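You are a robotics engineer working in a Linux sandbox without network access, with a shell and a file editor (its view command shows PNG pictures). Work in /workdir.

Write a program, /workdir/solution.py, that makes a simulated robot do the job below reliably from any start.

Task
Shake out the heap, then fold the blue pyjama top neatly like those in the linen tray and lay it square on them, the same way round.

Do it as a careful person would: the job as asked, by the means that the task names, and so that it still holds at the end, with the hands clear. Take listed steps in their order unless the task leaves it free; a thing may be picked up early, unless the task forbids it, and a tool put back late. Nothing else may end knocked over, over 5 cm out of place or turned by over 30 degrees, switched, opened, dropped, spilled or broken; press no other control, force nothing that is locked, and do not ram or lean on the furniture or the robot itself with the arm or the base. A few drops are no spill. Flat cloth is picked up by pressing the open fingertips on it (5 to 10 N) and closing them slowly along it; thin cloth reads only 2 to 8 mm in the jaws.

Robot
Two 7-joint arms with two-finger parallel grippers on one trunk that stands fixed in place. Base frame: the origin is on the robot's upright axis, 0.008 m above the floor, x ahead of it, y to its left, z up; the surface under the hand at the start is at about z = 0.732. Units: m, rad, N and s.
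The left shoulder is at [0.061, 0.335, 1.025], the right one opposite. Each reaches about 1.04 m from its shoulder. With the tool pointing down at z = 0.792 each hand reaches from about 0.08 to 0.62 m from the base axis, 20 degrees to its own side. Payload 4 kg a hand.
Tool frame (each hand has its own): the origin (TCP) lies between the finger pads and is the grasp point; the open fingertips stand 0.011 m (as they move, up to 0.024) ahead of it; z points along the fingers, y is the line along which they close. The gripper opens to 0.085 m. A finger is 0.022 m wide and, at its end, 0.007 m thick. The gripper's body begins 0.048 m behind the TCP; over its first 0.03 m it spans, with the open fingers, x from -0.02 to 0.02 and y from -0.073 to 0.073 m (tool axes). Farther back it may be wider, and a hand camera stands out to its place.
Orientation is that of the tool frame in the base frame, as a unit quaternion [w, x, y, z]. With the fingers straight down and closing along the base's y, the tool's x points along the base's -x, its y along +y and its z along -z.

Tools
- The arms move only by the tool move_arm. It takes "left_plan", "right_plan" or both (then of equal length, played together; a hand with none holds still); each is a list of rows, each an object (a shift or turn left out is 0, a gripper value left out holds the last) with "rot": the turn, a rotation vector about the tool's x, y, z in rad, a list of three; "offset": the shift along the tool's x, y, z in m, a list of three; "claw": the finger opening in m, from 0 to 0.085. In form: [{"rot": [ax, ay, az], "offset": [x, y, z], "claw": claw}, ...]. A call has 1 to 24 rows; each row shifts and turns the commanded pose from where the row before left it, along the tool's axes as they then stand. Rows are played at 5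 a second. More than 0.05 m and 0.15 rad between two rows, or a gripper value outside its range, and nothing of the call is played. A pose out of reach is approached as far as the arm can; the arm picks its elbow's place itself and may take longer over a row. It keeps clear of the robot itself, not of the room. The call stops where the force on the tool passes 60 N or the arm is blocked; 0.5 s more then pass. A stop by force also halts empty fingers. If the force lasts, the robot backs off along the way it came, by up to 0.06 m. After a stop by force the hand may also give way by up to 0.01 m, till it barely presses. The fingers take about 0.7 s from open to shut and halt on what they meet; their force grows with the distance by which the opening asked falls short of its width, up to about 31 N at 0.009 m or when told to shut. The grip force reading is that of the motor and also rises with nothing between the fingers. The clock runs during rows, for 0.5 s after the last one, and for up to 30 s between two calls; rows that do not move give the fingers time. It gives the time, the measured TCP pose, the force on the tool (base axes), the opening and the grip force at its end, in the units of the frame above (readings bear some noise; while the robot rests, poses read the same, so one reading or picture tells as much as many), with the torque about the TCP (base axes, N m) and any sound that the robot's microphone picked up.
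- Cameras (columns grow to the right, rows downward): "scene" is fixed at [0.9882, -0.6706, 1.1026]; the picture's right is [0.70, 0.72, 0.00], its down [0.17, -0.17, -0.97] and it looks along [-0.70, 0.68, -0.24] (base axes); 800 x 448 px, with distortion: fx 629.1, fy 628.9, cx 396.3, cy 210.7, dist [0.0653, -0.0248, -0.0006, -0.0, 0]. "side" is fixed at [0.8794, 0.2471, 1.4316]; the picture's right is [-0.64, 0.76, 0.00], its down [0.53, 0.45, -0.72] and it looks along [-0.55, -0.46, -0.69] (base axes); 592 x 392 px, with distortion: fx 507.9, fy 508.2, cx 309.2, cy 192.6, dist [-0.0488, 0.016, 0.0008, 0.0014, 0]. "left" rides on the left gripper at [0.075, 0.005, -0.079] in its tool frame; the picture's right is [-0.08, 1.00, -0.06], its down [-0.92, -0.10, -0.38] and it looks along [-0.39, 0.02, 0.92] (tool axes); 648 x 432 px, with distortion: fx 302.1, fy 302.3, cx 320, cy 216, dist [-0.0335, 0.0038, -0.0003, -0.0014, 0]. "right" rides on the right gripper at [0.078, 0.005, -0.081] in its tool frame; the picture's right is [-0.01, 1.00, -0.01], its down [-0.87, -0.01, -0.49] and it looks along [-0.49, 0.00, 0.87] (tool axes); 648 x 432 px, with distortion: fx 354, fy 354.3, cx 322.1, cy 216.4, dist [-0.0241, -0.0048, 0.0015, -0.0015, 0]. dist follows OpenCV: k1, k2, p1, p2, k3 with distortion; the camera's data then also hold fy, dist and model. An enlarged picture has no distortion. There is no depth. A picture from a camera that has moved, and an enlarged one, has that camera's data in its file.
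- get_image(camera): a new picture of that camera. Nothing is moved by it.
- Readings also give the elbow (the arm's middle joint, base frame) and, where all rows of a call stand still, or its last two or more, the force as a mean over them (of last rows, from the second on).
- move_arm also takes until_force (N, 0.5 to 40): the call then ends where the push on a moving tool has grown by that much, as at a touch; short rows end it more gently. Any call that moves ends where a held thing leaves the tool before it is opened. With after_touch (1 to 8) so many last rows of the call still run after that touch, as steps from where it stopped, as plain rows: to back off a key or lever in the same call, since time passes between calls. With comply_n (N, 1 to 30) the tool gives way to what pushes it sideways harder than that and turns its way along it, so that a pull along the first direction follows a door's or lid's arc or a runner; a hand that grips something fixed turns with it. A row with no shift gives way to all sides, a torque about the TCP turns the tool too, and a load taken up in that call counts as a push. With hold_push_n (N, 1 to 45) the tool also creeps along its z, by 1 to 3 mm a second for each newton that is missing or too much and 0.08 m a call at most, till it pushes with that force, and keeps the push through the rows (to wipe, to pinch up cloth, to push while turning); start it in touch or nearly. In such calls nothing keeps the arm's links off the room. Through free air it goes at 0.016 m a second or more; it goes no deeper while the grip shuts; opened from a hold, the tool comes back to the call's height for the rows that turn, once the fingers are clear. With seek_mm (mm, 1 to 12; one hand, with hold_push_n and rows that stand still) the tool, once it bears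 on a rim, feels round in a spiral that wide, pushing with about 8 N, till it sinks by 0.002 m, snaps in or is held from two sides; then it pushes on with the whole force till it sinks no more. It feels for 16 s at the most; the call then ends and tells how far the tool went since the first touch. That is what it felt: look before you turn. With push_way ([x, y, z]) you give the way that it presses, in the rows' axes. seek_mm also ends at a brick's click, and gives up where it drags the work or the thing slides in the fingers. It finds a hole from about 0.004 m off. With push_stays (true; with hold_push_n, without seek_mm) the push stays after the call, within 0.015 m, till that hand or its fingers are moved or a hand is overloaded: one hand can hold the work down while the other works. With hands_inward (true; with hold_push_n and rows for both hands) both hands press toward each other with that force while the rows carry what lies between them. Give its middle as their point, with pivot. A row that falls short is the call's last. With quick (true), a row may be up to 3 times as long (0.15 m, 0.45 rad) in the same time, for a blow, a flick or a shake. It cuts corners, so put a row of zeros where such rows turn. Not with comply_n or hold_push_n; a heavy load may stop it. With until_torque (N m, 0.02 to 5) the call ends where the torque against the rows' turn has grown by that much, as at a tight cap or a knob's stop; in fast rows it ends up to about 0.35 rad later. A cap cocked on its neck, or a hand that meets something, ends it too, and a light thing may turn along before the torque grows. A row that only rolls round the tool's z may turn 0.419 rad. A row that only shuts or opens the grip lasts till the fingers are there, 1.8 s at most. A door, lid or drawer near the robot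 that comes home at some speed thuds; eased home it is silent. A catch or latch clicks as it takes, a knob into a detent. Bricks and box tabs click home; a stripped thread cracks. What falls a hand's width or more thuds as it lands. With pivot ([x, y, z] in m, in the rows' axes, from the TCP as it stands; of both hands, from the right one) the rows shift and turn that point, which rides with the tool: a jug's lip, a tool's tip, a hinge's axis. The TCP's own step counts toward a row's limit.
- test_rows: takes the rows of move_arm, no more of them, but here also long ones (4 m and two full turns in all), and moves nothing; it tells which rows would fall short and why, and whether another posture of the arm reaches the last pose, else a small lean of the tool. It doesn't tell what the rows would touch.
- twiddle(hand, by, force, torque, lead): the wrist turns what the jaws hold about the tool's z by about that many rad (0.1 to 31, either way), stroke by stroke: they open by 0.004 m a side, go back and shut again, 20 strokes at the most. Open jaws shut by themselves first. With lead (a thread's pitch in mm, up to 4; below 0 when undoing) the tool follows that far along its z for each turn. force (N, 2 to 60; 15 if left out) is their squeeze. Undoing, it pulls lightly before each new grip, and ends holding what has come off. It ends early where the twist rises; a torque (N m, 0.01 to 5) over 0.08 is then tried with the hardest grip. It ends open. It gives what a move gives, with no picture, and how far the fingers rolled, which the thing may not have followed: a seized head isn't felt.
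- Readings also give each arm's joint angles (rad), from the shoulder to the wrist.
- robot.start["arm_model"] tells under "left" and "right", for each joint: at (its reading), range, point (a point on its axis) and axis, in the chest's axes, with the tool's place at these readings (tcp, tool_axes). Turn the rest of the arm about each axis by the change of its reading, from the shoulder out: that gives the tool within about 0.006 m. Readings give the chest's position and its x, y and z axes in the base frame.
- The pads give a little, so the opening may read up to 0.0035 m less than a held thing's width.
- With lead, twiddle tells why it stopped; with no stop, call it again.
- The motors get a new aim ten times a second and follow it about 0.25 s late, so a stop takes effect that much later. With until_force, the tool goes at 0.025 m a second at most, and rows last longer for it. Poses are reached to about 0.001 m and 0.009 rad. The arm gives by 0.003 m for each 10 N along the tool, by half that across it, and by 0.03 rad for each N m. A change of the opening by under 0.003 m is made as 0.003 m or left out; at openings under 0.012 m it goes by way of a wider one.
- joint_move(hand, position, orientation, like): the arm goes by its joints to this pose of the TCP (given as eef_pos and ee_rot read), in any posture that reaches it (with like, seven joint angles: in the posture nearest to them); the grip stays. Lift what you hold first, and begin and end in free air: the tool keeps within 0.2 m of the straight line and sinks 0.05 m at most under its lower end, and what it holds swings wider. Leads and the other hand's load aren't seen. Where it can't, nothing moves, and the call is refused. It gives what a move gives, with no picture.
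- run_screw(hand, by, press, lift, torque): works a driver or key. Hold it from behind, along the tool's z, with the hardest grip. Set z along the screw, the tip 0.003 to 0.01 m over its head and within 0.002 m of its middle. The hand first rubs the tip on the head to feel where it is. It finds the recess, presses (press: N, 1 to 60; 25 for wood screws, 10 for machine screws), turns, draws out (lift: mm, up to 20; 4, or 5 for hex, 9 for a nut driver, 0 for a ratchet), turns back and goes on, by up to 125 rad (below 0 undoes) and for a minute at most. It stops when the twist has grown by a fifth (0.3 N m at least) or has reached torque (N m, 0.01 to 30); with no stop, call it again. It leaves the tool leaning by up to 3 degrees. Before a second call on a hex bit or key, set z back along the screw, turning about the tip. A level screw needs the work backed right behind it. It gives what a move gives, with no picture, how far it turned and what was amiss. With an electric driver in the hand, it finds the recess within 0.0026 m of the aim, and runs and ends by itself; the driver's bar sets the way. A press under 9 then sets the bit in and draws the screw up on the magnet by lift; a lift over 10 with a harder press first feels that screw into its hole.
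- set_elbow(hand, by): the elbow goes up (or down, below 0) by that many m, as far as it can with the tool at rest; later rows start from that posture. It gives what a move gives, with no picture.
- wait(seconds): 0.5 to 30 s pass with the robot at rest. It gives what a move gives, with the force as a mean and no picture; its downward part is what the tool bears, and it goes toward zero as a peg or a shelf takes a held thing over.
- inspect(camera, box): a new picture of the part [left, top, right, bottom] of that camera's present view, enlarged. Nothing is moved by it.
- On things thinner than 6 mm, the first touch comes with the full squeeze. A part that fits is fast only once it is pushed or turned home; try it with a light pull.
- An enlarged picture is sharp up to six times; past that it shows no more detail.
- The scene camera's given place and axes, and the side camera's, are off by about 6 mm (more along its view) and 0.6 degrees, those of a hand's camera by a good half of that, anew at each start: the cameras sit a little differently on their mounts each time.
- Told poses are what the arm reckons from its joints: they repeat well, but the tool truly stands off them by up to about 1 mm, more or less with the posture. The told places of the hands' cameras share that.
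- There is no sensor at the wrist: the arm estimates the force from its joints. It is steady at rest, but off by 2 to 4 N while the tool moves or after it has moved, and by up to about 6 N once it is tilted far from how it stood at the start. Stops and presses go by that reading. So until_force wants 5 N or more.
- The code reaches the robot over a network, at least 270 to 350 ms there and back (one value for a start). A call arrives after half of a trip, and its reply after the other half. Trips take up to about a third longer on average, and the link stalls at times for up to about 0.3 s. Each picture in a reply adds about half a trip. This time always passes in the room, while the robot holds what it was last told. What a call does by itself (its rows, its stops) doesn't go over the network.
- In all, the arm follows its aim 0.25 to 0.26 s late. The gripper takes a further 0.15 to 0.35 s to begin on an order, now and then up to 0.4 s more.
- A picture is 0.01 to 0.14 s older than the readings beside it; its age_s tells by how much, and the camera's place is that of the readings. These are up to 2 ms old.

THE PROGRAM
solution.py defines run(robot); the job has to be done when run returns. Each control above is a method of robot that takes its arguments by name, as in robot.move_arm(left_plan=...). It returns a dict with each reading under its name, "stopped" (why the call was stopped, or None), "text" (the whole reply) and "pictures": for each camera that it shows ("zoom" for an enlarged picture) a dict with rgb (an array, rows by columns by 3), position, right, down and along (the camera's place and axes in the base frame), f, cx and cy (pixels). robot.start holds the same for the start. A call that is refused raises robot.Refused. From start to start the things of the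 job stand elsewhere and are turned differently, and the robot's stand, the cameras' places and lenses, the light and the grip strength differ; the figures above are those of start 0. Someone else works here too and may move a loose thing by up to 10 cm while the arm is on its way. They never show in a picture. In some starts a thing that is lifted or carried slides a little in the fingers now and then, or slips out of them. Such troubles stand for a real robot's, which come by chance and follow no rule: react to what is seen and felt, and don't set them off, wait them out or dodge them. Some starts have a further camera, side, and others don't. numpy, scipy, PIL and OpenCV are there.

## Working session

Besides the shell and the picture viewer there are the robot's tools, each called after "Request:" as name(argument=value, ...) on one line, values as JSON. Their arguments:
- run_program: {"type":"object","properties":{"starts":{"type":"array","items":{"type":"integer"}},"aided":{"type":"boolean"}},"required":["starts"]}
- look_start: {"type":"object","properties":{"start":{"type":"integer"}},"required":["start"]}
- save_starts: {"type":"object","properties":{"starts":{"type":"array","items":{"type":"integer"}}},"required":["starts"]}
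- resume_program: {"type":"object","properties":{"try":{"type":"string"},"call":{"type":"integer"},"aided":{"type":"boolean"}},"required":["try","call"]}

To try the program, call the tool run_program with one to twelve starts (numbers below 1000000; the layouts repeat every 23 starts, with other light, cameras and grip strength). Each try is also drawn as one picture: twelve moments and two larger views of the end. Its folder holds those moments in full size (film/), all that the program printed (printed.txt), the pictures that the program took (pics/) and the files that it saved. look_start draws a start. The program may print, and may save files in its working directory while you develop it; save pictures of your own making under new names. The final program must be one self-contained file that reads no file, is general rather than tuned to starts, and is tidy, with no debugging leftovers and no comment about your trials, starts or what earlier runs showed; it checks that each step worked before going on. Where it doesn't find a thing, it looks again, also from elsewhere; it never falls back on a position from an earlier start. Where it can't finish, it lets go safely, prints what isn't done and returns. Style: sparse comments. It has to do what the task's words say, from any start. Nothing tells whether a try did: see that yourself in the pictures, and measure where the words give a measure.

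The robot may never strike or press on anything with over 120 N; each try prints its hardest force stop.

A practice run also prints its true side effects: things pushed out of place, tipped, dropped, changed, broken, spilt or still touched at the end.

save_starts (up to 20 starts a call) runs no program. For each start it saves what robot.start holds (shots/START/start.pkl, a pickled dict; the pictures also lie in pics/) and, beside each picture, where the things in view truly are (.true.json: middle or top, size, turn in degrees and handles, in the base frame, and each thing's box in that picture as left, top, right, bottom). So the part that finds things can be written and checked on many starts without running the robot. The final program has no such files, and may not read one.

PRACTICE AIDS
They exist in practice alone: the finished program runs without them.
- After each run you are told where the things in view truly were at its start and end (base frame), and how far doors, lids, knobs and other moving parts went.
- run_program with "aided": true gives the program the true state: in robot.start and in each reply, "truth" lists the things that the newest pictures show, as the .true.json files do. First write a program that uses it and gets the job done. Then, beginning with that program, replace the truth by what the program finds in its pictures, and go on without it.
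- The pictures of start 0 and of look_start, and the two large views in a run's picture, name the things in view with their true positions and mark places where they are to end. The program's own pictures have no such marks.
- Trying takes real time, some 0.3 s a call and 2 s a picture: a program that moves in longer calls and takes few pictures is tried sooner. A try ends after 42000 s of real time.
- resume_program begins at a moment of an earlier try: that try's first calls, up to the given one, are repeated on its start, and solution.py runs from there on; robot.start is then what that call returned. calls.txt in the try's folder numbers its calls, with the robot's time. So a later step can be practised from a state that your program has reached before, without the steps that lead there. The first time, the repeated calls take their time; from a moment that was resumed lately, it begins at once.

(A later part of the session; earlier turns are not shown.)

```bash
cd /workdir/dev && cat a_motion.py b_view.py
```

```text
"""Shake out the blue pyjama top, fold it like those in the linen tray and lay it on them."""
import itertools
from collections import namedtuple

import cv2
import numpy as np
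from scipy import ndimage, optimize, spatial, stats
from scipy.spatial.transform import Rotation

HANDS = ("left", "right")
OTHER = {"left": "right", "right": "left"}
SIDE = {"left": 1, "right": -1}
UP = np.array([0.0, 0.0, 1.0])
OPEN = 0.085
TIP = 0.024
HELD = 0.0008
UPPER_ARM, FOREARM, WRIST = 0.421, 0.314, 0.31
GIRTH = np.array([0.05] * 6 + [0.045] * 4 + [0.04, 0.025])
TABLE_Z = 0.738
TUB_HEIGHT = 0.09

To = namedtuple("To", "pos rot claw", defaults=(None, None, None))


class Stuck(Exception):
    """A step that cannot be done."""


def unit(v):
    return np.asarray(v, float) / (np.linalg.norm(v) + 1e-12)


def dist(a, b):
    return float(np.linalg.norm(np.subtract(a, b)))


def at(xy, z):
    return np.array([xy[0], xy[1], z], float)


def way(degrees):
    return np.array([np.cos(np.radians(degrees)), np.sin(np.radians(degrees))])


def heading(v):
    return float(np.degrees(np.arctan2(v[1], v[0])))


def wrap(degrees, period=360):
    return (degrees + period / 2) % period - period / 2


def turn(v):
    return cv2.Rodrigues(np.asarray(v, float))[0]


def rotvec(rot):
    return Rotation.from_matrix(rot).as_rotvec()


def aim(head, tilt, spin=0.0):
    """Tool axes: fingers tilted from straight down toward the heading, camera on that side."""
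    h, t, s = np.radians([head, tilt, spin])
    return turn([0, 0, h]) @ turn([0, -t, 0]) @ np.diag([1.0, -1, -1]) @ turn([0, 0, s])


def spine(elbow, wrist, pos, fingers, camera):
    """Points along the forearm and hand, and at the camera; GIRTH gives their radii."""
    return np.concatenate([np.linspace(elbow, wrist, 6), np.linspace(wrist, pos - 0.08 * fingers, 6)[1:],
                           [pos - 0.095 * fingers + 0.075 * camera]])


class Arm:
    def __init__(self, start, hand):
        model = start["arm_model"][hand]
        axes, chest = np.array(start["chest axes"]), np.array(start["chest position"])
        self.zero = np.array(model["at"])
        self.low, self.high = np.array(model["range"]).T
        self.points = np.array(model["point"]) @ axes + chest
        self.axes = np.array([unit(a) for a in model["axis"]]) @ axes
        self.tcp = np.array(model["tcp"]) @ axes + chest
        self.tool = (np.array(model["tool_axes"]) @ axes).T

    def forward(self, q):
        rot, shift, points, axes = np.eye(3), np.zeros(3), [], []
        for point, axis, angle in zip(self.points, self.axes, q - self.zero):
            points.append(rot @ point + shift)
            axes.append(rot @ axis)
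            rot = rot @ turn(axis * angle)
            shift = points[-1] - rot @ point
        return rot @ self.tcp + shift, rot @ self.tool, np.array(points), np.array(axes)

    def solve(self, q, pos, rot, rounds=30, free=1):
        """The joints nearest to q for a pose, and by how much they miss it."""
        q = np.array(q, float)
        for _ in range(rounds):
            p, r, points, axes = self.forward(q)
            miss = np.r_[pos - p, rotvec(rot @ r.T)]
            if np.abs(miss).max() < 1e-3:
                break
            jac = np.vstack([np.cross(axes, p - points).T, axes.T]) * free
            dq = jac.T @ np.linalg.solve(jac @ jac.T + 1e-4 * np.eye(6), miss)
            q = np.clip(q + dq * min(1, 0.3 / np.abs(dq).max()), self.low, self.high)
        return q, np.abs(miss).max()


class Body:
    """Both arms, moved by poses in the base frame."""

    def __init__(self, robot):
        self.robot = robot
        self.state = robot.start
        self.arms = {hand: Arm(robot.start, hand) for hand in HANDS}
        self.wall_gap = lambda points: 1.0
        self.tightest = ""

    def pos(self, hand):
        return np.array(self.state[hand + "_eef_pos"], float)

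    def rot(self, hand):
        return Rotation.from_quat(np.roll(self.state[hand + "_ee_rot"], -1)).as_matrix()

    def width(self, hand):
        return self.state[hand + "_width"]

    def force(self, hand):
        return np.array(self.state[hand + "_contact_force"], float)

    def joints(self, hand):
        return np.array(self.state[hand + "_joint angles"], float)

    def call(self, name, **arguments):
        try:
            reply = getattr(self.robot, name)(**arguments)
        except self.robot.Refused as refusal:
            raise Stuck(f"a move was refused ({refusal})") from refusal
        self.state = {**self.state, **reply}
        return reply

    def rows(self, legs):
        """Cut legs, each {hand: To, "step": m a row, "rows": at least}, into poses a row apart."""
        pose = {hand: To(self.pos(hand), self.rot(hand)) for hand in HANDS}
        path = [pose]
        for leg in legs:
            step, count, moves = leg.get("step", 0.048), leg.get("rows", 1), {}
            for hand in HANDS:
                to, now = leg.get(hand, To()), path[-1][hand]
                shift = np.zeros(3) if to.pos is None else to.pos - now.pos
                twist = np.zeros(3) if to.rot is None else rotvec(now.rot.T @ to.rot)
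                size = max(np.linalg.norm(shift) / step, np.linalg.norm(twist) / max(3 * step, 0.1))
                count = max(count, int(np.ceil(size)))
                moves[hand] = now, shift, twist, to.claw
            for part in np.arange(1, count + 1) / count:
                path.append({hand: To(now.pos + part * shift, now.rot @ turn(part * twist), claw)
                             for hand, (now, shift, twist, claw) in moves.items()})
        return path

    def strain(self, *legs):
        """How near legs come to joint ends, the wall or the other arm: 0 is easy, 1 is too near."""
        q = {hand: self.joints(hand) for hand in HANDS}
        worst, excused = (0.0, ""), {}
        for pose in self.rows(legs):
            spines, strains = [], {}
            for hand, arm in self.arms.items():
                pos, rot, _ = pose[hand]
                q[hand], miss = arm.solve(q[hand], pos, rot, 8)
                joints = arm.forward(q[hand])[2]
                spines.append(spine(joints[3], joints[5], pos, rot[:, 2], rot[:, 0]))
                strains[f"the {hand} arm's reach"] = (miss - 0.001) / 0.003
                strains[f"the {hand} arm's joints"] = 0.9 - np.minimum(q[hand] - arm.low, arm.high - q[hand]).min() / 0.2
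            strains["the wall"] = (0.07 - (self.wall_gap(spines) - GIRTH).min()) / 0.05
            strains["the other arm"] = (0.06 - (spatial.distance.cdist(*spines) - np.add.outer(GIRTH, GIRTH)).min()) / 0.05
            for name, strain in strains.items():
                worst = max(worst, (strain - excused.setdefault(name, max(strain - 0.85, 0)), name))
            if worst[0] >= 1:
                break
        self.tightest = worst[1]
        return worst[0]

    def go(self, *legs, **options):
        """Play legs; False if the arms were stopped or fell short."""
        hands = [hand for hand in HANDS if any(hand in leg for leg in legs)]
        if self.strain(*legs) >= 1:
            print("BARRED", self.tightest, len(legs))
            for hand in hands:
                self.unwind(hand, self.pos(hand), self.rot(hand), 0.1)
            if self.strain(*legs) >= 1:
                if len(legs) == 1:
                    raise Stuck(f"a move is barred by {self.tightest}")
                return all(self.go(leg, **options) for leg in legs)
        path = self.rows(legs)
        plans = {hand: [] for hand in hands}
        for before, after in zip(path, path[1:]):
            for hand in hands:
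                a, b = before[hand], after[hand]
                row = {"offset": (a.rot.T @ (b.pos - a.pos)).tolist(), "rot": rotvec(a.rot.T @ b.rot).round(7).tolist()}
                plans[hand].append(row if b.claw is None else {**row, "claw": float(b.claw)})
        if any(leg.get("step", 0) > 0.048 for leg in legs):
            options["quick"] = True
        for first in range(0, len(path) - 1, 24):
            part = {hand + "_plan": plans[hand][first:first + 24] for hand in hands}
            if self.call("move_arm", **part, **options)["stopped"]:
                return False
        return all(dist(self.pos(hand), path[-1][hand].pos) < 0.02 for hand in hands)

    def unwind(self, hand, pos, rot, slack=0.45):
        """Go to a pose with the elbow up and the wrist in the middle of its range."""
        arm = self.arms[hand]
        wrist = pos - WRIST * rot[:, 2] - arm.points[1]
        ahead = arm.forward([0, 0.3, 0, 1.2, 0, 1.2, 0])[0] - arm.points[1]
        swing = arm.axes[0, 2] * np.radians(heading(wrist) - heading(ahead))
        like, miss = arm.solve([swing, 0.3, 0, 1.2, 0, 1.2, 0], pos, rot, free=[1, 1, 0.3, 1, 1, 1, 1])
        if miss > 0.003 or dist(pos, self.pos(hand)) < 0.01 and np.abs(like - self.joints(hand)).max() < slack:
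            return
        quat = np.roll(Rotation.from_matrix(rot).as_quat(), 1)
        self.call("joint_move", hand=hand, position=pos.tolist(), orientation=quat.tolist(), like=like.tolist())

    def withdraw(self, poses):
        """Take empty hands to poses in free air, by their joints where the straight way is barred."""
        lift = {hand: To(self.pos(hand) + 0.08 * UP, None, OPEN) for hand in poses}
        singly = [{hand: pose, "step": 0.14} for hand, pose in poses.items()]
        ways = [[{**poses, "step": 0.14}], [lift, *singly], [lift, *singly[::-1]]]
        self.go(*next((legs for legs in ways if self.strain(*legs) < 1), [lift]))
        for hand, pose in poses.items():
            self.unwind(hand, pose.pos, pose.rot)


def disc(radius):
    return cv2.getStructuringElement(cv2.MORPH_ELLIPSE, (2 * radius + 1, 2 * radius + 1))


def morph(mask, operation, radius):
    return cv2.morphologyEx(mask.astype(np.uint8), operation, disc(radius)) > 0


def largest(mask):
    labels, count = ndimage.label(mask)
    return labels == 1 + np.argmax(np.bincount(labels.ravel())[1:]) if count else mask


def middle(mask):
    return np.argwhere(mask).mean(axis=0)[::-1]


CELL = 0.002
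GRID = np.stack(np.meshgrid(np.arange(1.32, 0.26, -CELL), np.arange(0.68, -0.8, -CELL), indexing="ij"), -1)


def cells(points):
    """Column and row of base-frame points in the top-down grid."""
    return ((GRID[0, 0] - np.asarray(points)[..., :2]) / CELL)[..., ::-1]


def sample(layer, points):
    return ndimage.map_coordinates(layer, np.moveaxis(cells(points), -1, 0)[::-1], order=1, mode="nearest")


def filled(*polygons):
    mask = np.zeros(GRID.shape[:2], np.uint8)
    for polygon in polygons:
        cv2.fillPoly(mask, [np.round(cells(polygon) * 8).astype(np.int32)], 1, shift=3)
    return mask > 0


def depth_in(mask):
    """Distance to the mask's outline, below 0 outside."""
    inner, outer = (cv2.distanceTransform(m.astype(np.uint8), cv2.DIST_L2, 5) for m in (mask, ~mask))
    return np.where(mask, inner - 0.5, 0.5 - outer) * CELL


def outline(mask):
    ring = max(cv2.findContours(mask.astype(np.uint8), cv2.RETR_EXTERNAL, cv2.CHAIN_APPROX_NONE)[0], key=len)
    return GRID[ring[:, 0, 1], ring[:, 0, 0]]


class Frame:
    """A place and heading on the table; its axes point ahead and to the left."""

    def __init__(self, origin, head):
        self.origin, self.head = np.array(origin[:2], float), head
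        self.axes = np.array([way(head), way(head + 90)])

    def out(self, points):
        return self.origin + np.asarray(points, float) @ self.axes

    def into(self, points):
        return (np.asarray(points, float)[..., :2] - self.origin) @ self.axes.T


def box_round(points, head):
    """Middle frame and size of the box round points at a heading."""
    frame = Frame(points.mean(axis=0), head)
    low, high = np.percentile(frame.into(points), [0.1, 99.9], axis=0)
    return Frame(frame.out((low + high) / 2), head), high - low


def tight_box(points, head, leeway=20):
    """Middle frame and size of the smallest box round points, near a heading."""
    return min((box_round(points, h) for h in head + np.arange(-leeway, leeway, 0.5)), key=lambda box: box[1].prod())


def edge_of(mask, frame, side):
    """Points along the left (1) or right (-1) edge of a mask, in a frame, without its ends."""
    ahead, aside = frame.into(outline(mask)).T
    stations = np.linspace(ahead.min() + 0.012, ahead.max() - 0.03, 30)
    return np.array([[station, side * (side * aside[np.abs(ahead - station) < 0.007]).max()] for station in stations])


class View:
    """A picture with its camera. Tints are log(B/G) and log(G/R), less those of the table top."""

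    def __init__(self, picture, table_tint=(0.0, 0.0)):
        self.rgb = np.asarray(picture["rgb"])
        self.origin = np.array(picture["position"], float)
        self.axes = np.array([picture[name] for name in ("right", "down", "along")], float)
        self.lens = np.array([[picture["f"], 0, picture["cx"]],
                              [0, picture.get("fy", picture["f"]), picture["cy"]], [0, 0, 1]], float)
        self.warp = np.array(picture.get("dist", np.zeros(5)), float)
        smooth = cv2.GaussianBlur(self.rgb.astype(np.float32), (0, 0), 0.9)
        logs = np.log(smooth + 6)
        self.tint = np.dstack([logs[..., 2] - logs[..., 1], logs[..., 1] - logs[..., 0]]) - np.float32(table_tint)
        self.light = smooth.max(axis=2)

    def pixels(self, points):
        local = (np.asarray(points, float) - self.origin) @ self.axes.T
        x, y = (local[..., i] / np.maximum(local[..., 2], 1e-4) for i in (0, 1))
        k1, k2, p1, p2 = self.warp[:4]
        r2 = x * x + y * y
        gain = 1 + k1 * r2 + k2 * r2 * r2
        bent = np.stack([x * gain + 2 * p1 * x * y + p2 * (r2 + 2 * x * x),
                         y * gain + 2 * p2 * x * y + p1 * (r2 + 2 * y * y)], -1)
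        return np.where((r2 < 2.8)[..., None], bent * np.diag(self.lens)[:2] + self.lens[:2, 2], -1e4)

    def rays(self, pixels):
        flat = cv2.undistortPoints(np.array(pixels, float).reshape(-1, 1, 2), self.lens, self.warp)[:, 0]
        return np.c_[flat, np.ones(len(flat))] @ self.axes

    def on_plane(self, pixels, point, normal=UP):
        rays = self.rays(pixels)
        return self.origin + rays * ((point - self.origin) @ normal / (rays @ normal))[:, None]

    def from_above(self, layer, z):
        """A layer of the picture on the top-down grid, as if all lay at height z."""
        where = self.pixels(np.dstack([GRID, np.full(GRID.shape[:2], z)])).astype(np.float32)
        flat = cv2.remap(layer.astype(np.float32), where, None, cv2.INTER_LINEAR)
        return flat > 0.5 if layer.dtype == bool else flat

    def table(self):
        return (np.hypot(self.tint[..., 0], self.tint[..., 1]) < 0.045) & (self.light > 45) & (self.light < 251)

    def blue(self):
        return (self.tint[..., 0] + 0.4 * self.tint[..., 1] > 0.13) & (self.light > 25)

    def yellow(self):
        return (self.tint[..., 0] + self.tint[..., 1] < -0.42) & (self.tint[..., 0] < -0.32) & (self.light > 70)
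```

```bash
cd /workdir/dev && cat b2_shirt.py c_room.py
```

```text
# A flat top, from its middle: toward the collar, and to the left.
NECK, COLLAR, SHOULDER, CUFF_TOP, CUFF_END, ARMPIT, HEM = HALF = np.array(
    [[0.195, 0.02], [0.207, 0.054], [0.164, 0.134], [0.091, 0.25], [0.012, 0.193], [0.022, 0.159], [-0.207, 0.153]])
PRINT = 0.05
PATTERN = np.vstack([HALF, HALF[::-1] * [1, -1]])
PATTERN_RING = np.vstack([np.linspace(a, b, int(dist(a, b) / 0.02) + 1, endpoint=False)
                          for a, b in zip(PATTERN, np.roll(PATTERN, -1, axis=0))])
PATTERN_SPOT = np.array([0.8, 0.0])
PATTERN_DEPTH = depth_in(filled(PATTERN + PATTERN_SPOT))

Sight = namedtuple("Sight", "mask mark")


def mirror_axis(mask, guess):
    """The frame, near a guess, in whose axis the body and collar of a flat top are best mirrored."""
    ring, inside = outline(mask), depth_in(mask)
    ahead, aside = guess.into(ring).T
    ring = ring[(ahead < -0.03) & (ahead > -0.17) | (ahead > 0.1) & (np.abs(aside) < 0.11)]

    def frame(values):
        return Frame(guess.out([0, values[0]]), guess.head + values[1])

    def misses(values):
        return sample(inside, frame(values).out(frame(values).into(ring) * [1, -1]))

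    fits = [optimize.least_squares(misses, [0, turned], x_scale=[1, 400], loss="soft_l1", f_scale=0.003) for turned in (-8, 8)]
    return frame(min(fits, key=lambda fit: fit.cost).x)


def front_frame(sight):
    """The frame at the print, heading toward the collar, if the top lies open with its front up; else None."""
    if sight.mark is None:
        return None
    ring, inside, centre = outline(sight.mask)[::6], depth_in(sight.mask), GRID[sight.mask].mean(axis=0)

    def misses(values):
        frame, scale = Frame(values, values[2]), values[3]
        return np.r_[sample(PATTERN_DEPTH, frame.into(ring) / scale + PATTERN_SPOT),
                     np.minimum(sample(inside, frame.out(scale * PATTERN_RING)), 0), 0.5 * (scale - 1)]

    fit = min((optimize.least_squares(misses, [*centre, head, 1], x_scale=[1, 1, 200, 4], max_nfev=15)
               for head in range(0, 360, 45)), key=lambda fit: fit.cost)
    frame = Frame(fit.x, wrap(fit.x[2]))
    if np.sqrt(2 * fit.cost / len(ring)) > 0.024 or fit.x[3] < 0.88 or dist(frame.into(sight.mark), [PRINT, 0]) > 0.05:
        return None
    frame = mirror_axis(sight.mask, frame)
    return Frame(frame.out(frame.into(sight.mark) * [1, 0]), frame.head)


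def rumple(sight, frame):
    """By how much an open top falls short of its full length, width and hem corners, or its print lies off its axis."""
    ahead, aside = frame.into(GRID[sight.mask]).T
    hem = max(ahead[np.abs(aside - station) < 0.01].min(initial=0) for station in (-0.12, 0, 0.12))
    corner = min((side * aside - ahead).max() for side in (1, -1))
    width = np.ptp(aside[np.abs(ahead + 0.12) < 0.004])
    flaws = [COLLAR[0] - HEM[0] - (ahead.max() - hem), 2 * HEM[1] - width - 0.01,
             PRINT - HEM[0] + HEM[1] - corner - 0.025, abs(frame.into(sight.mark)[1]) - 0.008]
    print("rumple", np.array(flaws))
    return max(flaws)


def corners(mask, reach=0.035):
    """Places just inside the corners of a silhouette, each with the share of cloth round it, sharpest first."""
    ring, points, found = outline(mask), GRID[mask], []
    window = disc(round(reach / CELL)).astype(np.float32)
    share = sample(cv2.filter2D(mask.astype(np.float32), -1, window / window.sum()), ring)
    share = ndimage.gaussian_filter1d(share, 2, mode="wrap")
    for i in np.argsort(share):
        if share[i] <= min(share[i - 1], share[(i + 1) % len(ring)]) and (share[i] < 0.44 or len(found) < 3):
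            inward = points[np.linalg.norm(points - ring[i], axis=1) < reach].mean(axis=0) - ring[i]
            place = ring[i] + 0.02 * unit(inward)
            if all(dist(place, other) > 0.04 for other, _ in found):
                found.append((place, share[i]))
    return found


def square_end(mask, places):
    """The frame, heading inward, between two of some corners that bound an end shaped like the hem; or None."""
    ring, best, least = outline(mask), None, 0.0125
    for left, right in itertools.permutations(places, 2):
        frame = Frame((left + right) / 2, heading(left - right) - 90)
        ahead, aside = frame.into(ring).T
        misfit = np.minimum(ahead, dist(left, right) / 2 - np.abs(aside))[ahead < 0.12].std()
        if 1.4 < dist(left, right) / HEM[1] < 2.05 and ahead.max() > 0.25 and misfit < least:
            best, least = frame, misfit
    return best


def hem_places(mask, frame):
    """Where to pinch the left and right ends of the hem, for a frame that heads away from it."""
    points = GRID[depth_in(mask) > 0.011]
    return [points[np.argmax(frame.into(points) @ [-1, side])] for side in (1, -1)]


def meet(origins, rays):
    """The point nearest to several lines of sight."""
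    across = [np.eye(3) - np.outer(unit(ray), unit(ray)) for ray in rays]
    return np.linalg.solve(sum(across), sum(a @ o for a, o in zip(across, origins)))


Pile = namedtuple("Pile", "frame size top")


class Room(Body):
    """The table with its walls, the pile and the tub."""

    def __init__(self, robot):
        super().__init__(robot)
        self.z = TABLE_Z
        self.tints = {}
        self.mounts = {}
        for hand in HANDS:
            view = View(self.picture(hand))
            along = view.axes[2] @ self.rot(hand)
            self.mounts[hand] = ((view.origin - self.pos(hand)) @ self.rot(hand),
                                 np.degrees(np.arctan2(-along[0], along[2])))
        self.corner = self.depth = self.pile = self.tub_home = self.tray_home = None

    def picture(self, hand):
        return self.robot.get_image(camera=hand)["pictures"][hand]

    def view(self, hand):
        picture = self.picture(hand)
        if hand not in self.tints:
            raw = View(picture)
            ahead = (np.abs(GRID - [0.8, -0.1]) < [0.33, 0.45]).all(axis=2) & (raw.from_above(raw.light, self.z) > 70)
            tints = raw.from_above(raw.tint, self.z)[ahead][::40]
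            alike = spatial.distance.cdist(tints, tints) < 0.02
            self.tints[hand] = tints[alike[alike.sum(axis=1).argmax()]].mean(axis=0)
        return View(picture, self.tints[hand])

    def eye(self, hand, place, lean=0.0, head=0.0):
        """The pose that puts a hand's camera at a place, looking down and a little ahead."""
        offset, pitch = self.mounts[hand]
        rot = aim(head, pitch + lean)
        return To(np.asarray(place, float) - rot @ offset, rot, OPEN)

    def survey(self):
        for hand, y in (("right", -0.25), ("left", 0.2)):
            self.unwind(hand, *self.eye(hand, [0.56, y, 1.45], 12)[:2])
        views = {hand: self.view(hand) for hand in HANDS}
        self.find_table(views)
        self.feel_table(views)
        self.find_table(views)
        return views

    def find_table(self, views):
        """The frame at the table's near corner by the side wall, and the table's depth."""
        top = np.any([view.from_above(view.table(), self.z) for view in views.values()], axis=0)
        points = GRID[largest(morph(top, cv2.MORPH_OPEN, 4))][::7]
        head = min(np.arange(-20, 20, 0.25), key=lambda h: np.ptp(np.percentile(points @ way(h), [1, 99])))
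        frame, size = box_round(points, head)
        self.corner, self.depth = Frame(frame.out(size * [-0.5, 0.5]), head), size[0]
        self.wall_gap = lambda places: -self.corner.into(places)[..., 1]

    def feel(self, hand, place, guess):
        """The height at which shut fingertips touch a place, or None if it is not near the guess."""
        above = {hand: To(at(place, guess + 0.14), aim(0, 0), 0.0), "step": 0.1}
        self.go(above, {hand: To(at(place, guess + TIP + 0.04))})
        touched = not self.go({hand: To(at(place, guess + TIP - 0.03)), "step": 0.003}, until_force=7)
        level = self.pos(hand)[2] - TIP
        self.go(above)
        return level if touched and abs(level - guess) < 0.028 else None

    def feel_table(self, views):
        for _ in range(3):
            room = depth_in(views["left"].from_above(views["left"].table(), self.z))
            spot = GRID.reshape(-1, 2)[np.argmax(np.minimum(room, 0.06) - 0.1 * np.linalg.norm(GRID - [0.52, 0.2], axis=2))]
            level = self.feel("left", spot, self.z)
            self.withdraw({"left": self.eye("left", [0.56, 0.2, 1.4], 12)})
            views["left"] = self.view("left")
            if level:
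                self.z = level
                return
        raise Stuck("the table top was not felt")

    def pile_print(self, view):
        """Masks of the print on the pile and of the garment that bears it, or None."""
        labels, count = ndimage.label(morph(view.yellow(), cv2.MORPH_OPEN, 1))
        sizes = np.bincount(labels.ravel())
        for label in sorted(range(1, count + 1), key=lambda n: -sizes[n])[:6]:
            mark = ndimage.binary_fill_holes(labels == label)
            ring = morph(mark, cv2.MORPH_DILATE, 7) & ~morph(mark, cv2.MORPH_DILATE, 3)
            tint = np.median(view.tint[ring], axis=0)
            place = self.corner.into(view.on_plane(middle(mark), UP * self.z)[0])
            if sizes[label] < 150 or view.blue()[ring].mean() > 0.3 or place[0] < 0 or np.linalg.norm(tint) < 0.1:
                continue
            along, across = view.tint @ unit(tint), view.tint @ unit([-tint[1], tint[0]])
            cloth = (along > 0.55 * np.linalg.norm(tint)) & (np.abs(across) < 0.4 * along) & (view.light > 60)
            cloth = ndimage.binary_fill_holes(cloth | morph(mark, cv2.MORPH_DILATE, 3))
            return mark, largest(morph(cloth, cv2.MORPH_OPEN, 2))
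        return None

    def find_pile(self, views):
        """Look at the pile from two places; its frame heads toward the collar."""
        guess = None if self.pile is None else self.pile.frame.origin
        for view in views:
            found = self.pile_print(view)
            if found:
                guess = view.on_plane(middle(found[1]), UP * (self.z + 0.04))[0, :2]
        search = [[0.55, -0.45], [0.75, -0.3], [0.55, -0.7], [0.55, -0.1]]
        for _ in range(5):
            if guess is None and search:
                self.go({"right": self.eye("right", at(search.pop(0), 1.32), 8), "step": 0.1})
                view = self.view("right")
                found = self.pile_print(view)
                guess = view.on_plane(middle(found[1]), UP * (self.z + 0.04))[0, :2] if found else None
            if guess is None:
                continue
            sights = []
            for aside in (-0.1, 0.1):
                self.go({"right": self.eye("right", at(guess + [-0.085, aside], self.z + 0.45)), "step": 0.1})
                view = self.view("right")
                sights.append((view, self.pile_print(view)))
            guess = None
            if not all(found for _, found in sights):
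                continue
            mark = meet([v.origin for v, _ in sights], [v.rays(middle(found[0]))[0] for v, found in sights])
            tops = [view.from_above(found[1], mark[2] - 0.005) for view, found in sights]
            top = tops[0] & tops[1]
            if top.sum() < 0.8 * (tops[0] | tops[1]).sum():
                guess = sights[1][0].on_plane(middle(sights[1][1][1]), UP * (self.z + 0.04))[0, :2]
                continue
            points, inside = GRID[top], depth_in(top)
            centre, ring = points.mean(axis=0), outline(top)

            def lopsided(head):
                frame = Frame(centre, head)
                return np.abs(sample(inside, frame.out(frame.into(ring) * [1, -1]))).mean()

            head = min(heading(centre - mark[:2]) + np.arange(-30, 30, 0.5), key=lopsided)
            self.pile = Pile(*box_round(points, head), mark[2])
            return
        raise Stuck("the folded tops were not found")

    def tub_outline(self, view):
        """Pixels round the largest pale thing on the table that is not the tray, or None."""
        place = self.corner.into(GRID)
        pale = (view.tint[..., 1] < -0.05) & (view.light > 80) | (view.light > 251)
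        mask = view.from_above(pale, self.z) & (place[..., 1] < -0.012)
        mask &= (place[..., 0] > 0.02) & (place[..., 0] < self.depth - 0.015)
        mask &= (np.abs(self.pile.frame.into(GRID)) > self.pile.size / 2 + 0.06).any(axis=2)
        mask = largest(morph(morph(mask, cv2.MORPH_CLOSE, 3), cv2.MORPH_OPEN, 10))
        if mask.sum() * CELL ** 2 < 0.03:
            return None
        ring = outline(mask)
        return view.pixels(np.c_[ring, np.full(len(ring), self.z)])

    def find_tub(self):
        """Frame at the near right corner of the tub's rim and the rim's size, or None."""
        eye = np.array([0.2, -0.2])
        for _ in range(3):
            self.withdraw({"left": self.eye("left", at(self.corner.out(eye), self.z + 0.55), 8)})
            view = self.view("left")
            pixels = self.tub_outline(view)
            if pixels is None:
                return None
            frame, size = tight_box(view.on_plane(pixels, UP * (self.z + TUB_HEIGHT))[:, :2], self.corner.head, 45)
            eye = np.minimum(self.corner.into(frame.origin) + [-0.075, 0], [0.38, -0.15])
            if dist(self.corner.out(eye), view.origin[:2]) < 0.04:
                break
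        print("tub", frame.origin, frame.head, size)
        return Frame(frame.out(-size / 2), frame.head), size

    def tub_grip(self, corner):
        return To(at(corner.out([0.075, 0.004]), self.z + TUB_HEIGHT - 0.015), aim(corner.head, 45))

    def slide_tub(self, corner, goal):
        """Take the tub by its side wall and slide it till its corner is seen at a goal."""
        for _ in range(4):
            if dist(corner.origin, goal.origin) < 0.025 and abs(corner.head - goal.head) < 6:
                return
            start, end = self.tub_grip(corner), self.tub_grip(goal)
            self.go({"left": To(start.pos + 0.08 * UP, start.rot, 0.045), "step": 0.1})
            if self.go({"left": start, "step": 0.01}, until_force=8):
                self.go({"left": To(claw=0.012)}, {"left": To(claw=0.0)})
                if self.width("left") > HELD:
                    self.go({"left": To(end.pos + 0.002 * UP, end.rot), "step": 0.015}, until_force=20)
            self.go({"left": To(claw=0.04)}, {"left": To(self.pos("left") + at(-0.015 * self.corner.axes[0], 0.08))})
            found = self.find_tub()
            if found is None:
                break
            corner = found[0]
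        raise Stuck("the tub is not where it should be")

    def park_tub(self):
        """Slide the tub to the back of the table, to make room for spreading the top."""
        found = self.find_tub()
        if found is None:
            return
        corner, size = found
        ahead, aside = self.corner.into(corner.origin)
        for back in np.arange(self.depth - size[0] - 0.025, ahead, -0.01):
            goal = Frame(self.corner.out([back, min(aside, -size[1] - 0.045)]), self.corner.head)
            end = self.tub_grip(goal)
            if self.strain({"left": self.tub_grip(corner)}, {"left": end}, {"left": To(end.pos + [0.01, 0, 0.08])}) < 0.7:
                self.tub_home = self.tub_home or corner
                self.slide_tub(corner, goal)
                return

    def return_tub(self):
        if self.tub_home:
            found = self.find_tub()
            if found is None:
                raise Stuck("the tub was not found again")
            self.slide_tub(found[0], self.tub_home)

    def find_tray(self):
        """Frame and size of the tray under the pile."""
        pile = self.pile.frame
        self.withdraw({"right": self.eye("right", at(pile.origin - [0.06, 0], self.z + 0.55))})
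        view = self.view("right")
        mask = view.from_above(~view.table(), self.z + 0.01) & (self.corner.into(GRID)[..., 0] > 0.008)
        mask &= (np.abs(pile.into(GRID)) < self.pile.size / 2 + 0.075).all(axis=2)
        return tight_box(outline(largest(morph(ndimage.binary_fill_holes(mask), cv2.MORPH_OPEN, 8))), pile.head)

    def push_tray(self, goal):
        """Push the tray sideways with two fingertips till it is seen at a goal."""
        for _ in range(4):
            tray, size = self.find_tray()
            print("tray", tray.origin, tray.head, size, goal)
            self.tray_home = self.tray_home or tray
            shift = goal - tray.origin
            if abs(tray.axes[1] @ shift) < 0.02:
                return
            shift = np.clip(tray.axes @ shift, *np.outer([-1, 1], [0.7, 1]) * abs(tray.axes[1] @ shift)) @ tray.axes
            normal = tray.axes[1] * np.sign(tray.axes[1] @ shift)
            touch = tray.origin - shift * size[1] / 2 / (normal @ shift) - 0.008 * normal
            start, end = (at(touch + part, self.z + 0.014) for part in (-0.023 * unit(shift), shift))
            self.go({"right": To(start + 0.13 * UP, aim(wrap(tray.head + 90, 180), 0), OPEN), "step": 0.14},
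                    {"right": To(start), "step": 0.03})
            self.go({"right": To(end), "step": 0.015})
            self.go({"right": To(start + at(shift, 0.01))}, {"right": To(start + at(shift, 0.13))})
            self.pile = self.pile._replace(frame=Frame(tray.origin + shift, self.pile.frame.head))
        raise Stuck("the tray is not where it should be")

    def return_tray(self):
        if self.tray_home:
            self.push_tray(self.tray_home.origin)
            self.tray_home = None
```

```bash
cd /workdir/dev && cat d_hands.py z_dev.py
```

```text
Hold = namedtuple("Hold", "tip rot")
Bar = namedtuple("Bar", "x y height head span roll", defaults=(0,))
SWINGS, TILTS = np.array(list(itertools.product(range(-180, 180, 15), range(0, 80, 5))), float).T


def hold_of(pose):
    return Hold(pose.pos + TIP * pose.rot[:, 2], pose.rot)


def yaw_of(rot):
    """How a hand would be turned about the vertical if it were set upright."""
    upright = turn(unit(np.cross(rot[:, 2], -UP)) * np.arccos(np.clip(-rot[2, 2], -1, 1))) @ rot
    return heading(upright[:, 0])


def aims(heads, tilts, yaws):
    """Many tool orientations: turned to a yaw, then tilted toward a heading."""
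    return Rotation.from_euler("ZYZ", np.c_[heads, -tilts, yaws - heads], degrees=True).as_matrix() * [1, -1, -1]


class Hands(Room):
    """What the hands do with cloth."""

    def find_lane(self):
        """The free part of the table: a frame on the near edge, between the tray and the wall."""
        tray = self.pile.frame.out((self.pile.size / 2 + 0.045) * [[1, 1], [1, -1], [-1, 1], [-1, -1]])
        aside = max(self.corner.into(tray)[:, 1].max() + 0.29, self.corner.into([0.6, 0.06])[1])
        self.lane = Frame(self.corner.out([0, min(aside, -0.35)]), self.corner.head)

    def rest(self, hand):
        place = self.corner.out([0.1, -0.17]) if hand == "left" else [0.5, -0.38]
        return To(at(place, self.z + 0.5), aim(0, 30), OPEN)

    def silhouette(self, views, z):
        """Where the top and its print are, for all that the views can tell."""
        masks, marks, hidden = [], [], []
        for view in views:
            blue, warm = view.blue(), view.tint.sum(axis=2) < -0.3
            fingers = morph((view.light < 75) & ~blue & ~view.table(), cv2.MORPH_OPEN, 4)
            hidden.append(~view.from_above(~morph(fingers, cv2.MORPH_DILATE, 14) | blue, z))
            masks.append(view.from_above(blue, z))
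            marks.append(view.from_above(warm, z))
        blue = np.any(masks, axis=0) & np.all(np.array(masks) | hidden, axis=0)
        blue = largest(morph(blue, cv2.MORPH_OPEN, 2))
        mark = np.any(marks, axis=0) & ndimage.binary_fill_holes(morph(blue, cv2.MORPH_CLOSE, 25))
        mask = ndimage.binary_fill_holes(largest(blue | morph(mark, cv2.MORPH_DILATE, 2)))
        if mask.sum() * CELL ** 2 < 0.006:
            raise Stuck("the blue top was not found")
        return Sight(mask, GRID[mark].mean(axis=0) if mark.sum() * CELL ** 2 > 0.002 else None)

    def look(self):
        """The top as both hands' cameras see it from high above the lane."""
        self.withdraw({"left": self.eye("left", at(self.lane.out([0.08, 0.13]), self.z + 0.68), 5),
                       "right": self.eye("right", at(self.lane.out([0.08, -0.15]), self.z + 0.66), 5)})
        return self.silhouette([self.view(hand) for hand in HANDS], self.z + 0.006)

    def close_look(self, place, z):
        """The top, lying at a height, as the right hand's camera sees it from above a place."""
        self.withdraw({"left": self.rest("left"), "right": self.eye("right", at(place - [0.05, 0], self.z + 0.52))})
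        return self.silhouette([self.view("right")], z)

    def now(self, hands=HANDS):
        return {hand: To(self.pos(hand), self.rot(hand)) for hand in hands}

    def hold(self, hand):
        return hold_of(self.now()[hand])

    def radial(self, hand, place):
        return heading(place[:2] - self.arms[hand].points[1, :2])

    def leans(self, hand, tip, rots, wishes):
        """The easiest of some orientations, with fingers near the wished ways: costs, orientations, arm points."""
        shoulder, fingers, camera = self.arms[hand].points[1], rots[..., 2], rots[..., 0]
        wrist = tip - (WRIST + TIP) * fingers
        span = np.linalg.norm(wrist - shoulder, axis=1)[:, None]
        along = (wrist - shoulder) / span
        upward = (UP - along * along[:, 2:]) / np.sqrt(1 - along[:, 2:] ** 2)
        level = np.clip((UPPER_ARM ** 2 + span ** 2 - FOREARM ** 2) / (2 * UPPER_ARM * span), -1, 1)
        elbow = shoulder + UPPER_ARM * (level * along + np.sqrt(1 - level ** 2) * upward)
        spines = spine(elbow, wrist, tip - TIP * fingers, fingers, camera).swapaxes(0, 1)
        forearm, hinge = (wrist - elbow) / FOREARM, np.cross(upward, along)
        straight, bent, skewed = ((fingers * axis).sum(axis=1) for axis in (forearm, np.cross(hinge, forearm), hinge))
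        wall = (self.wall_gap(spines) - GIRTH).min(axis=1)
        excess = [(span[:, 0] - 0.7) / 0.012, (0.3 - span[:, 0]) / 0.02, (-0.15 - straight) / 0.1,
                  (0.6 * np.abs(skewed) - bent) / 0.4, (0.06 - wall) / 0.03, (tip[2] + 0.06 - spines[:, -1, 2]) / 0.01]
        cost = (np.maximum(excess, 0) ** 2).sum(axis=0) + sum(((fingers - wish) ** 2).sum(axis=1) for wish in wishes)
        order = np.argsort(cost)[:130]
        return cost[order], rots[order], spines[order]

    def poses(self, choices):
        """The easiest poses, clear of each other, for {hand: (tip, orientations, wishes)}."""
        costs, rots, spines = zip(*(self.leans(hand, *choice) for hand, choice in choices.items()))
        best = [0]
        if len(choices) == 2:
            gaps = spatial.distance.cdist(*(points.reshape(-1, 3) for points in spines))
            gaps = gaps.reshape(spines[0].shape[:2] + spines[1].shape[:2]) - np.add.outer(GIRTH, GIRTH)[:, None]
            total = np.add.outer(*costs) + (np.maximum(0.06 - gaps.min(axis=(1, 3)), 0) / 0.025) ** 2
            best = np.unravel_index(total.argmin(), total.shape)
        return {hand: To(choices[hand][0] - TIP * rot[i, :, 2], rot[i]) for hand, rot, i in zip(choices, rots, best)}

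    def route(self, stops, tilt=None, step=0.048):
        """Legs through stops, each {hand: Hold}; the hands lean as they must, or toward a tilt if one is given."""
        legs = [self.now()]
        for holds in stops:
            choices = {}
            for hand, (tip, rot) in holds.items():
                radial, fingers = self.radial(hand, tip), rot[:, 2]
                rots = aims(np.r_[heading(fingers), radial + SWINGS], np.r_[np.degrees(np.arccos(min(-fingers[2], 1))), TILTS],
                            radial + np.clip(wrap(yaw_of(rot) - radial), -150, 150))
                choices[hand] = tip, rots, [fingers] * 3 if tilt is None else [aim(radial, tilt)[:, 2], legs[-1][hand].rot[:, 2]]
            legs.append({**self.poses(choices), "step": step})
        return legs[1:]

    def carry(self, *legs, **options):
        """Play legs with cloth in the hands that they name."""
        done = self.go(*legs, **options)
        if any(self.width(hand) < HELD for hand in HANDS if hand in legs[0]):
            raise Stuck("the top slipped from the fingers")
        if not done and not options:
            raise Stuck("the arms were stopped")

    def approach(self, poses, gap):
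        legs = {hand: self.rest(hand) for hand in HANDS}
        legs.update({hand: To(pose.pos + 0.02 * UP - 0.06 * pose.rot[:, 2], pose.rot, gap) for hand, pose in poses.items()})
        return {**legs, "step": 0.14}, {**poses, "step": 0.025}

    def plan_pinch(self, places, orders=None, yaws=None, height=0.014):
        """The easiest way to bring level jaws to one or two places, with the cameras toward yaws if these are given."""
        plans = []
        for order in orders or itertools.permutations(HANDS, len(places)):
            choices = {}
            for hand, place in sorted(zip(order, places)):
                radial = self.radial(hand, place)
                heads = [yaws[hand]] if yaws else radial + np.array(sorted(range(-90, 91, 15), key=abs))
                heads, tilts = np.array(list(itertools.product(heads, range(-23 if yaws else 2, 70, 5)))).T
                choices[hand] = at(place, self.z + height), aims(heads, tilts, heads), [aim(radial, 8)[:, 2]]
            poses = self.poses(choices)
            reach = sum(dist(pose.pos, self.arms[hand].points[1]) ** 2 for hand, pose in poses.items())
            strain = self.strain(*self.approach(poses, 0))
            if strain < 1:
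                plans.append((max(strain, 0.5) + 2 * reach, poses))
        if not plans:
            raise Stuck(f"the way to the top is barred by {self.tightest}")
        return min(plans, key=lambda plan: plan[0])[1]

    def knead(self, hands, openings, force, drift=(0, 0)):
        """Move the fingers while their tips press down."""
        legs = [{hand: To(self.pos(hand) + (i + 1) / len(openings) * at(drift, 0), None, claw) for hand in hands}
                for i, claw in enumerate(openings)]
        down = unit(sum(-self.rot(hand)[2] for hand in hands))
        self.go({**{hand: To() for hand in hands}, "rows": 4}, *legs, hold_push_n=force, push_way=down.tolist())

    def pinch(self, poses, gap=0.04, drift=(0, 0)):
        """Press the open fingertips on the cloth and close them along it."""
        if not self.go(*self.approach(poses, gap)):
            raise Stuck("the hands were stopped on their way to the top")
        self.knead(poses, np.linspace(gap, 0, round(gap / 0.015) + 1)[1:], 8, drift)
        if any(self.width(hand) < HELD for hand in poses):
            raise Stuck("the fingers caught no cloth")

    def let_go(self, hands):
        self.go({hand: To(claw=0.035) for hand in hands},
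                {**{hand: To(self.pos(hand) - 0.04 * self.rot(hand)[:, 2] + 0.03 * UP) for hand in hands}, "step": 0.025})

    def stroke_off(self, bar, opening, length, rise=0.0):
        """Open the hands and back away, so that the inner fingers lay the crease down."""
        back = at(-length * way(bar.head), rise)
        self.go({hand: To(claw=opening) for hand in HANDS},
                {**{hand: To(self.pos(hand) + back) for hand in HANDS}, "step": 0.015},
                {hand: To(self.pos(hand) + back + 0.06 * UP) for hand in HANDS})

    def shake(self, leg):
        """Legs that shake what hangs from the hands at the end of a leg."""
        swings = [at(-0.07 * self.lane.axes[0], -0.05), np.zeros(3)] * 2
        return [{**{hand: To(leg[hand].pos + swing) for hand in HANDS if hand in leg}, "step": 0.14}
                for swing in swings for _ in range(2)]

    def bar(self):
        """The line between the fingertips, facing so that the left hand is on its left."""
        left, right = (self.hold(hand).tip for hand in HANDS)
        return Bar(*((left + right) / 2 - self.z * UP), wrap(heading(left - right) - 90), dist(left, right))

    def sweep(self, bars, tilt=None, step=0.048):
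        """Legs that take both hands from the first bar through the others; roll points the fingers the way it faces."""
        stops = []
        for a, b in zip(bars, bars[1:]):
            count = int(max(dist(a[:3], b[:3]) / 0.14, abs(a.head - b.head) / 31)) + 1
            for x, y, height, head, span, roll in np.linspace(a, b, count + 1)[1:]:
                line = at(way(head + 90), 0)
                twist = turn(-line * np.radians(roll)) @ turn(UP * np.radians(head - bars[0].head))
                stops.append({hand: Hold([x, y, self.z + height] + SIDE[hand] * span / 2 * line, twist @ self.rot(hand))
                              for hand in HANDS})
        return self.route(stops, tilt, step)


import time as _time, pickle as _pickle
np.set_printoptions(precision=3,suppress=True,linewidth=250)
class _Spy:
    def __init__(s,robot):
        s.r=robot; s.Refused=robot.Refused; s.start=dict(robot.start); s.n=0; s.t0=_time.time(); s.things={}; s.f=open('log.txt','w')
        s.note(robot.start)
    def note(s,r):
        t=r.get('truth')
        if isinstance(t,dict): t=t.get('things')
        for o in t or []: s.things[o['name']]=o
    def __getattr__(s,name):
        def f(**kw):
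            r=getattr(s.r,name)(**kw); s.n+=1; s.note(r)
            line=f"#{s.n} [{_time.time()-s.t0:.0f}s] t={r.get('time')} {name} "+' '.join(f'{k}={len(v) if k.endswith("plan") else v}' for k,v in kw.items() if k not in('like','orientation','position'))
            for c,p in r.get('pictures',{}).items():
                q=dict(p); q['rgb']=cv2.imencode('.png',p['rgb'])[1]
                _pickle.dump((q,r.get('truth'),{k:v for k,v in r.items() if k not in('pictures','truth','text')}),open(f'shot_{s.n:03d}_{kw.get("camera",c)}.pkl','wb'))
            if name not in('get_image','inspect','test_rows'):
                for h in HANDS:
                    if h+'_plan' in kw or kw.get('hand')==h or name=='wait':
                        line+=f" | {h[0].upper()} {np.array(r[h+'_eef_pos'])} F{np.array(r[h+'_contact_force'])} w{r[h+'_width']*1000:.1f} ey{r[h+'_elbow'][1]:.2f} q{np.round(r[h+'_joint angles'],1)}"
                for l in r['text'].split('\n'):
                    if not l.startswith(('left_','right_','time','chest','left joints allow','right joints allow','truth','stops so')): line+='\n      !! '+l[:200]
            s.f.write(line+'\n'); s.f.flush()
            return r
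        return f
_run=run
_print=print
def run(robot):
    global print, SPY
    SPY=_Spy(robot)
    def print(*a):
        _print('   >>',*a,file=SPY.f,flush=True)
    try: _run(SPY)
    except Exception:
        import traceback; print(traceback.format_exc()); _print(traceback.format_exc()[-400:])
    _print('real',round(_time.time()-SPY.t0))
```

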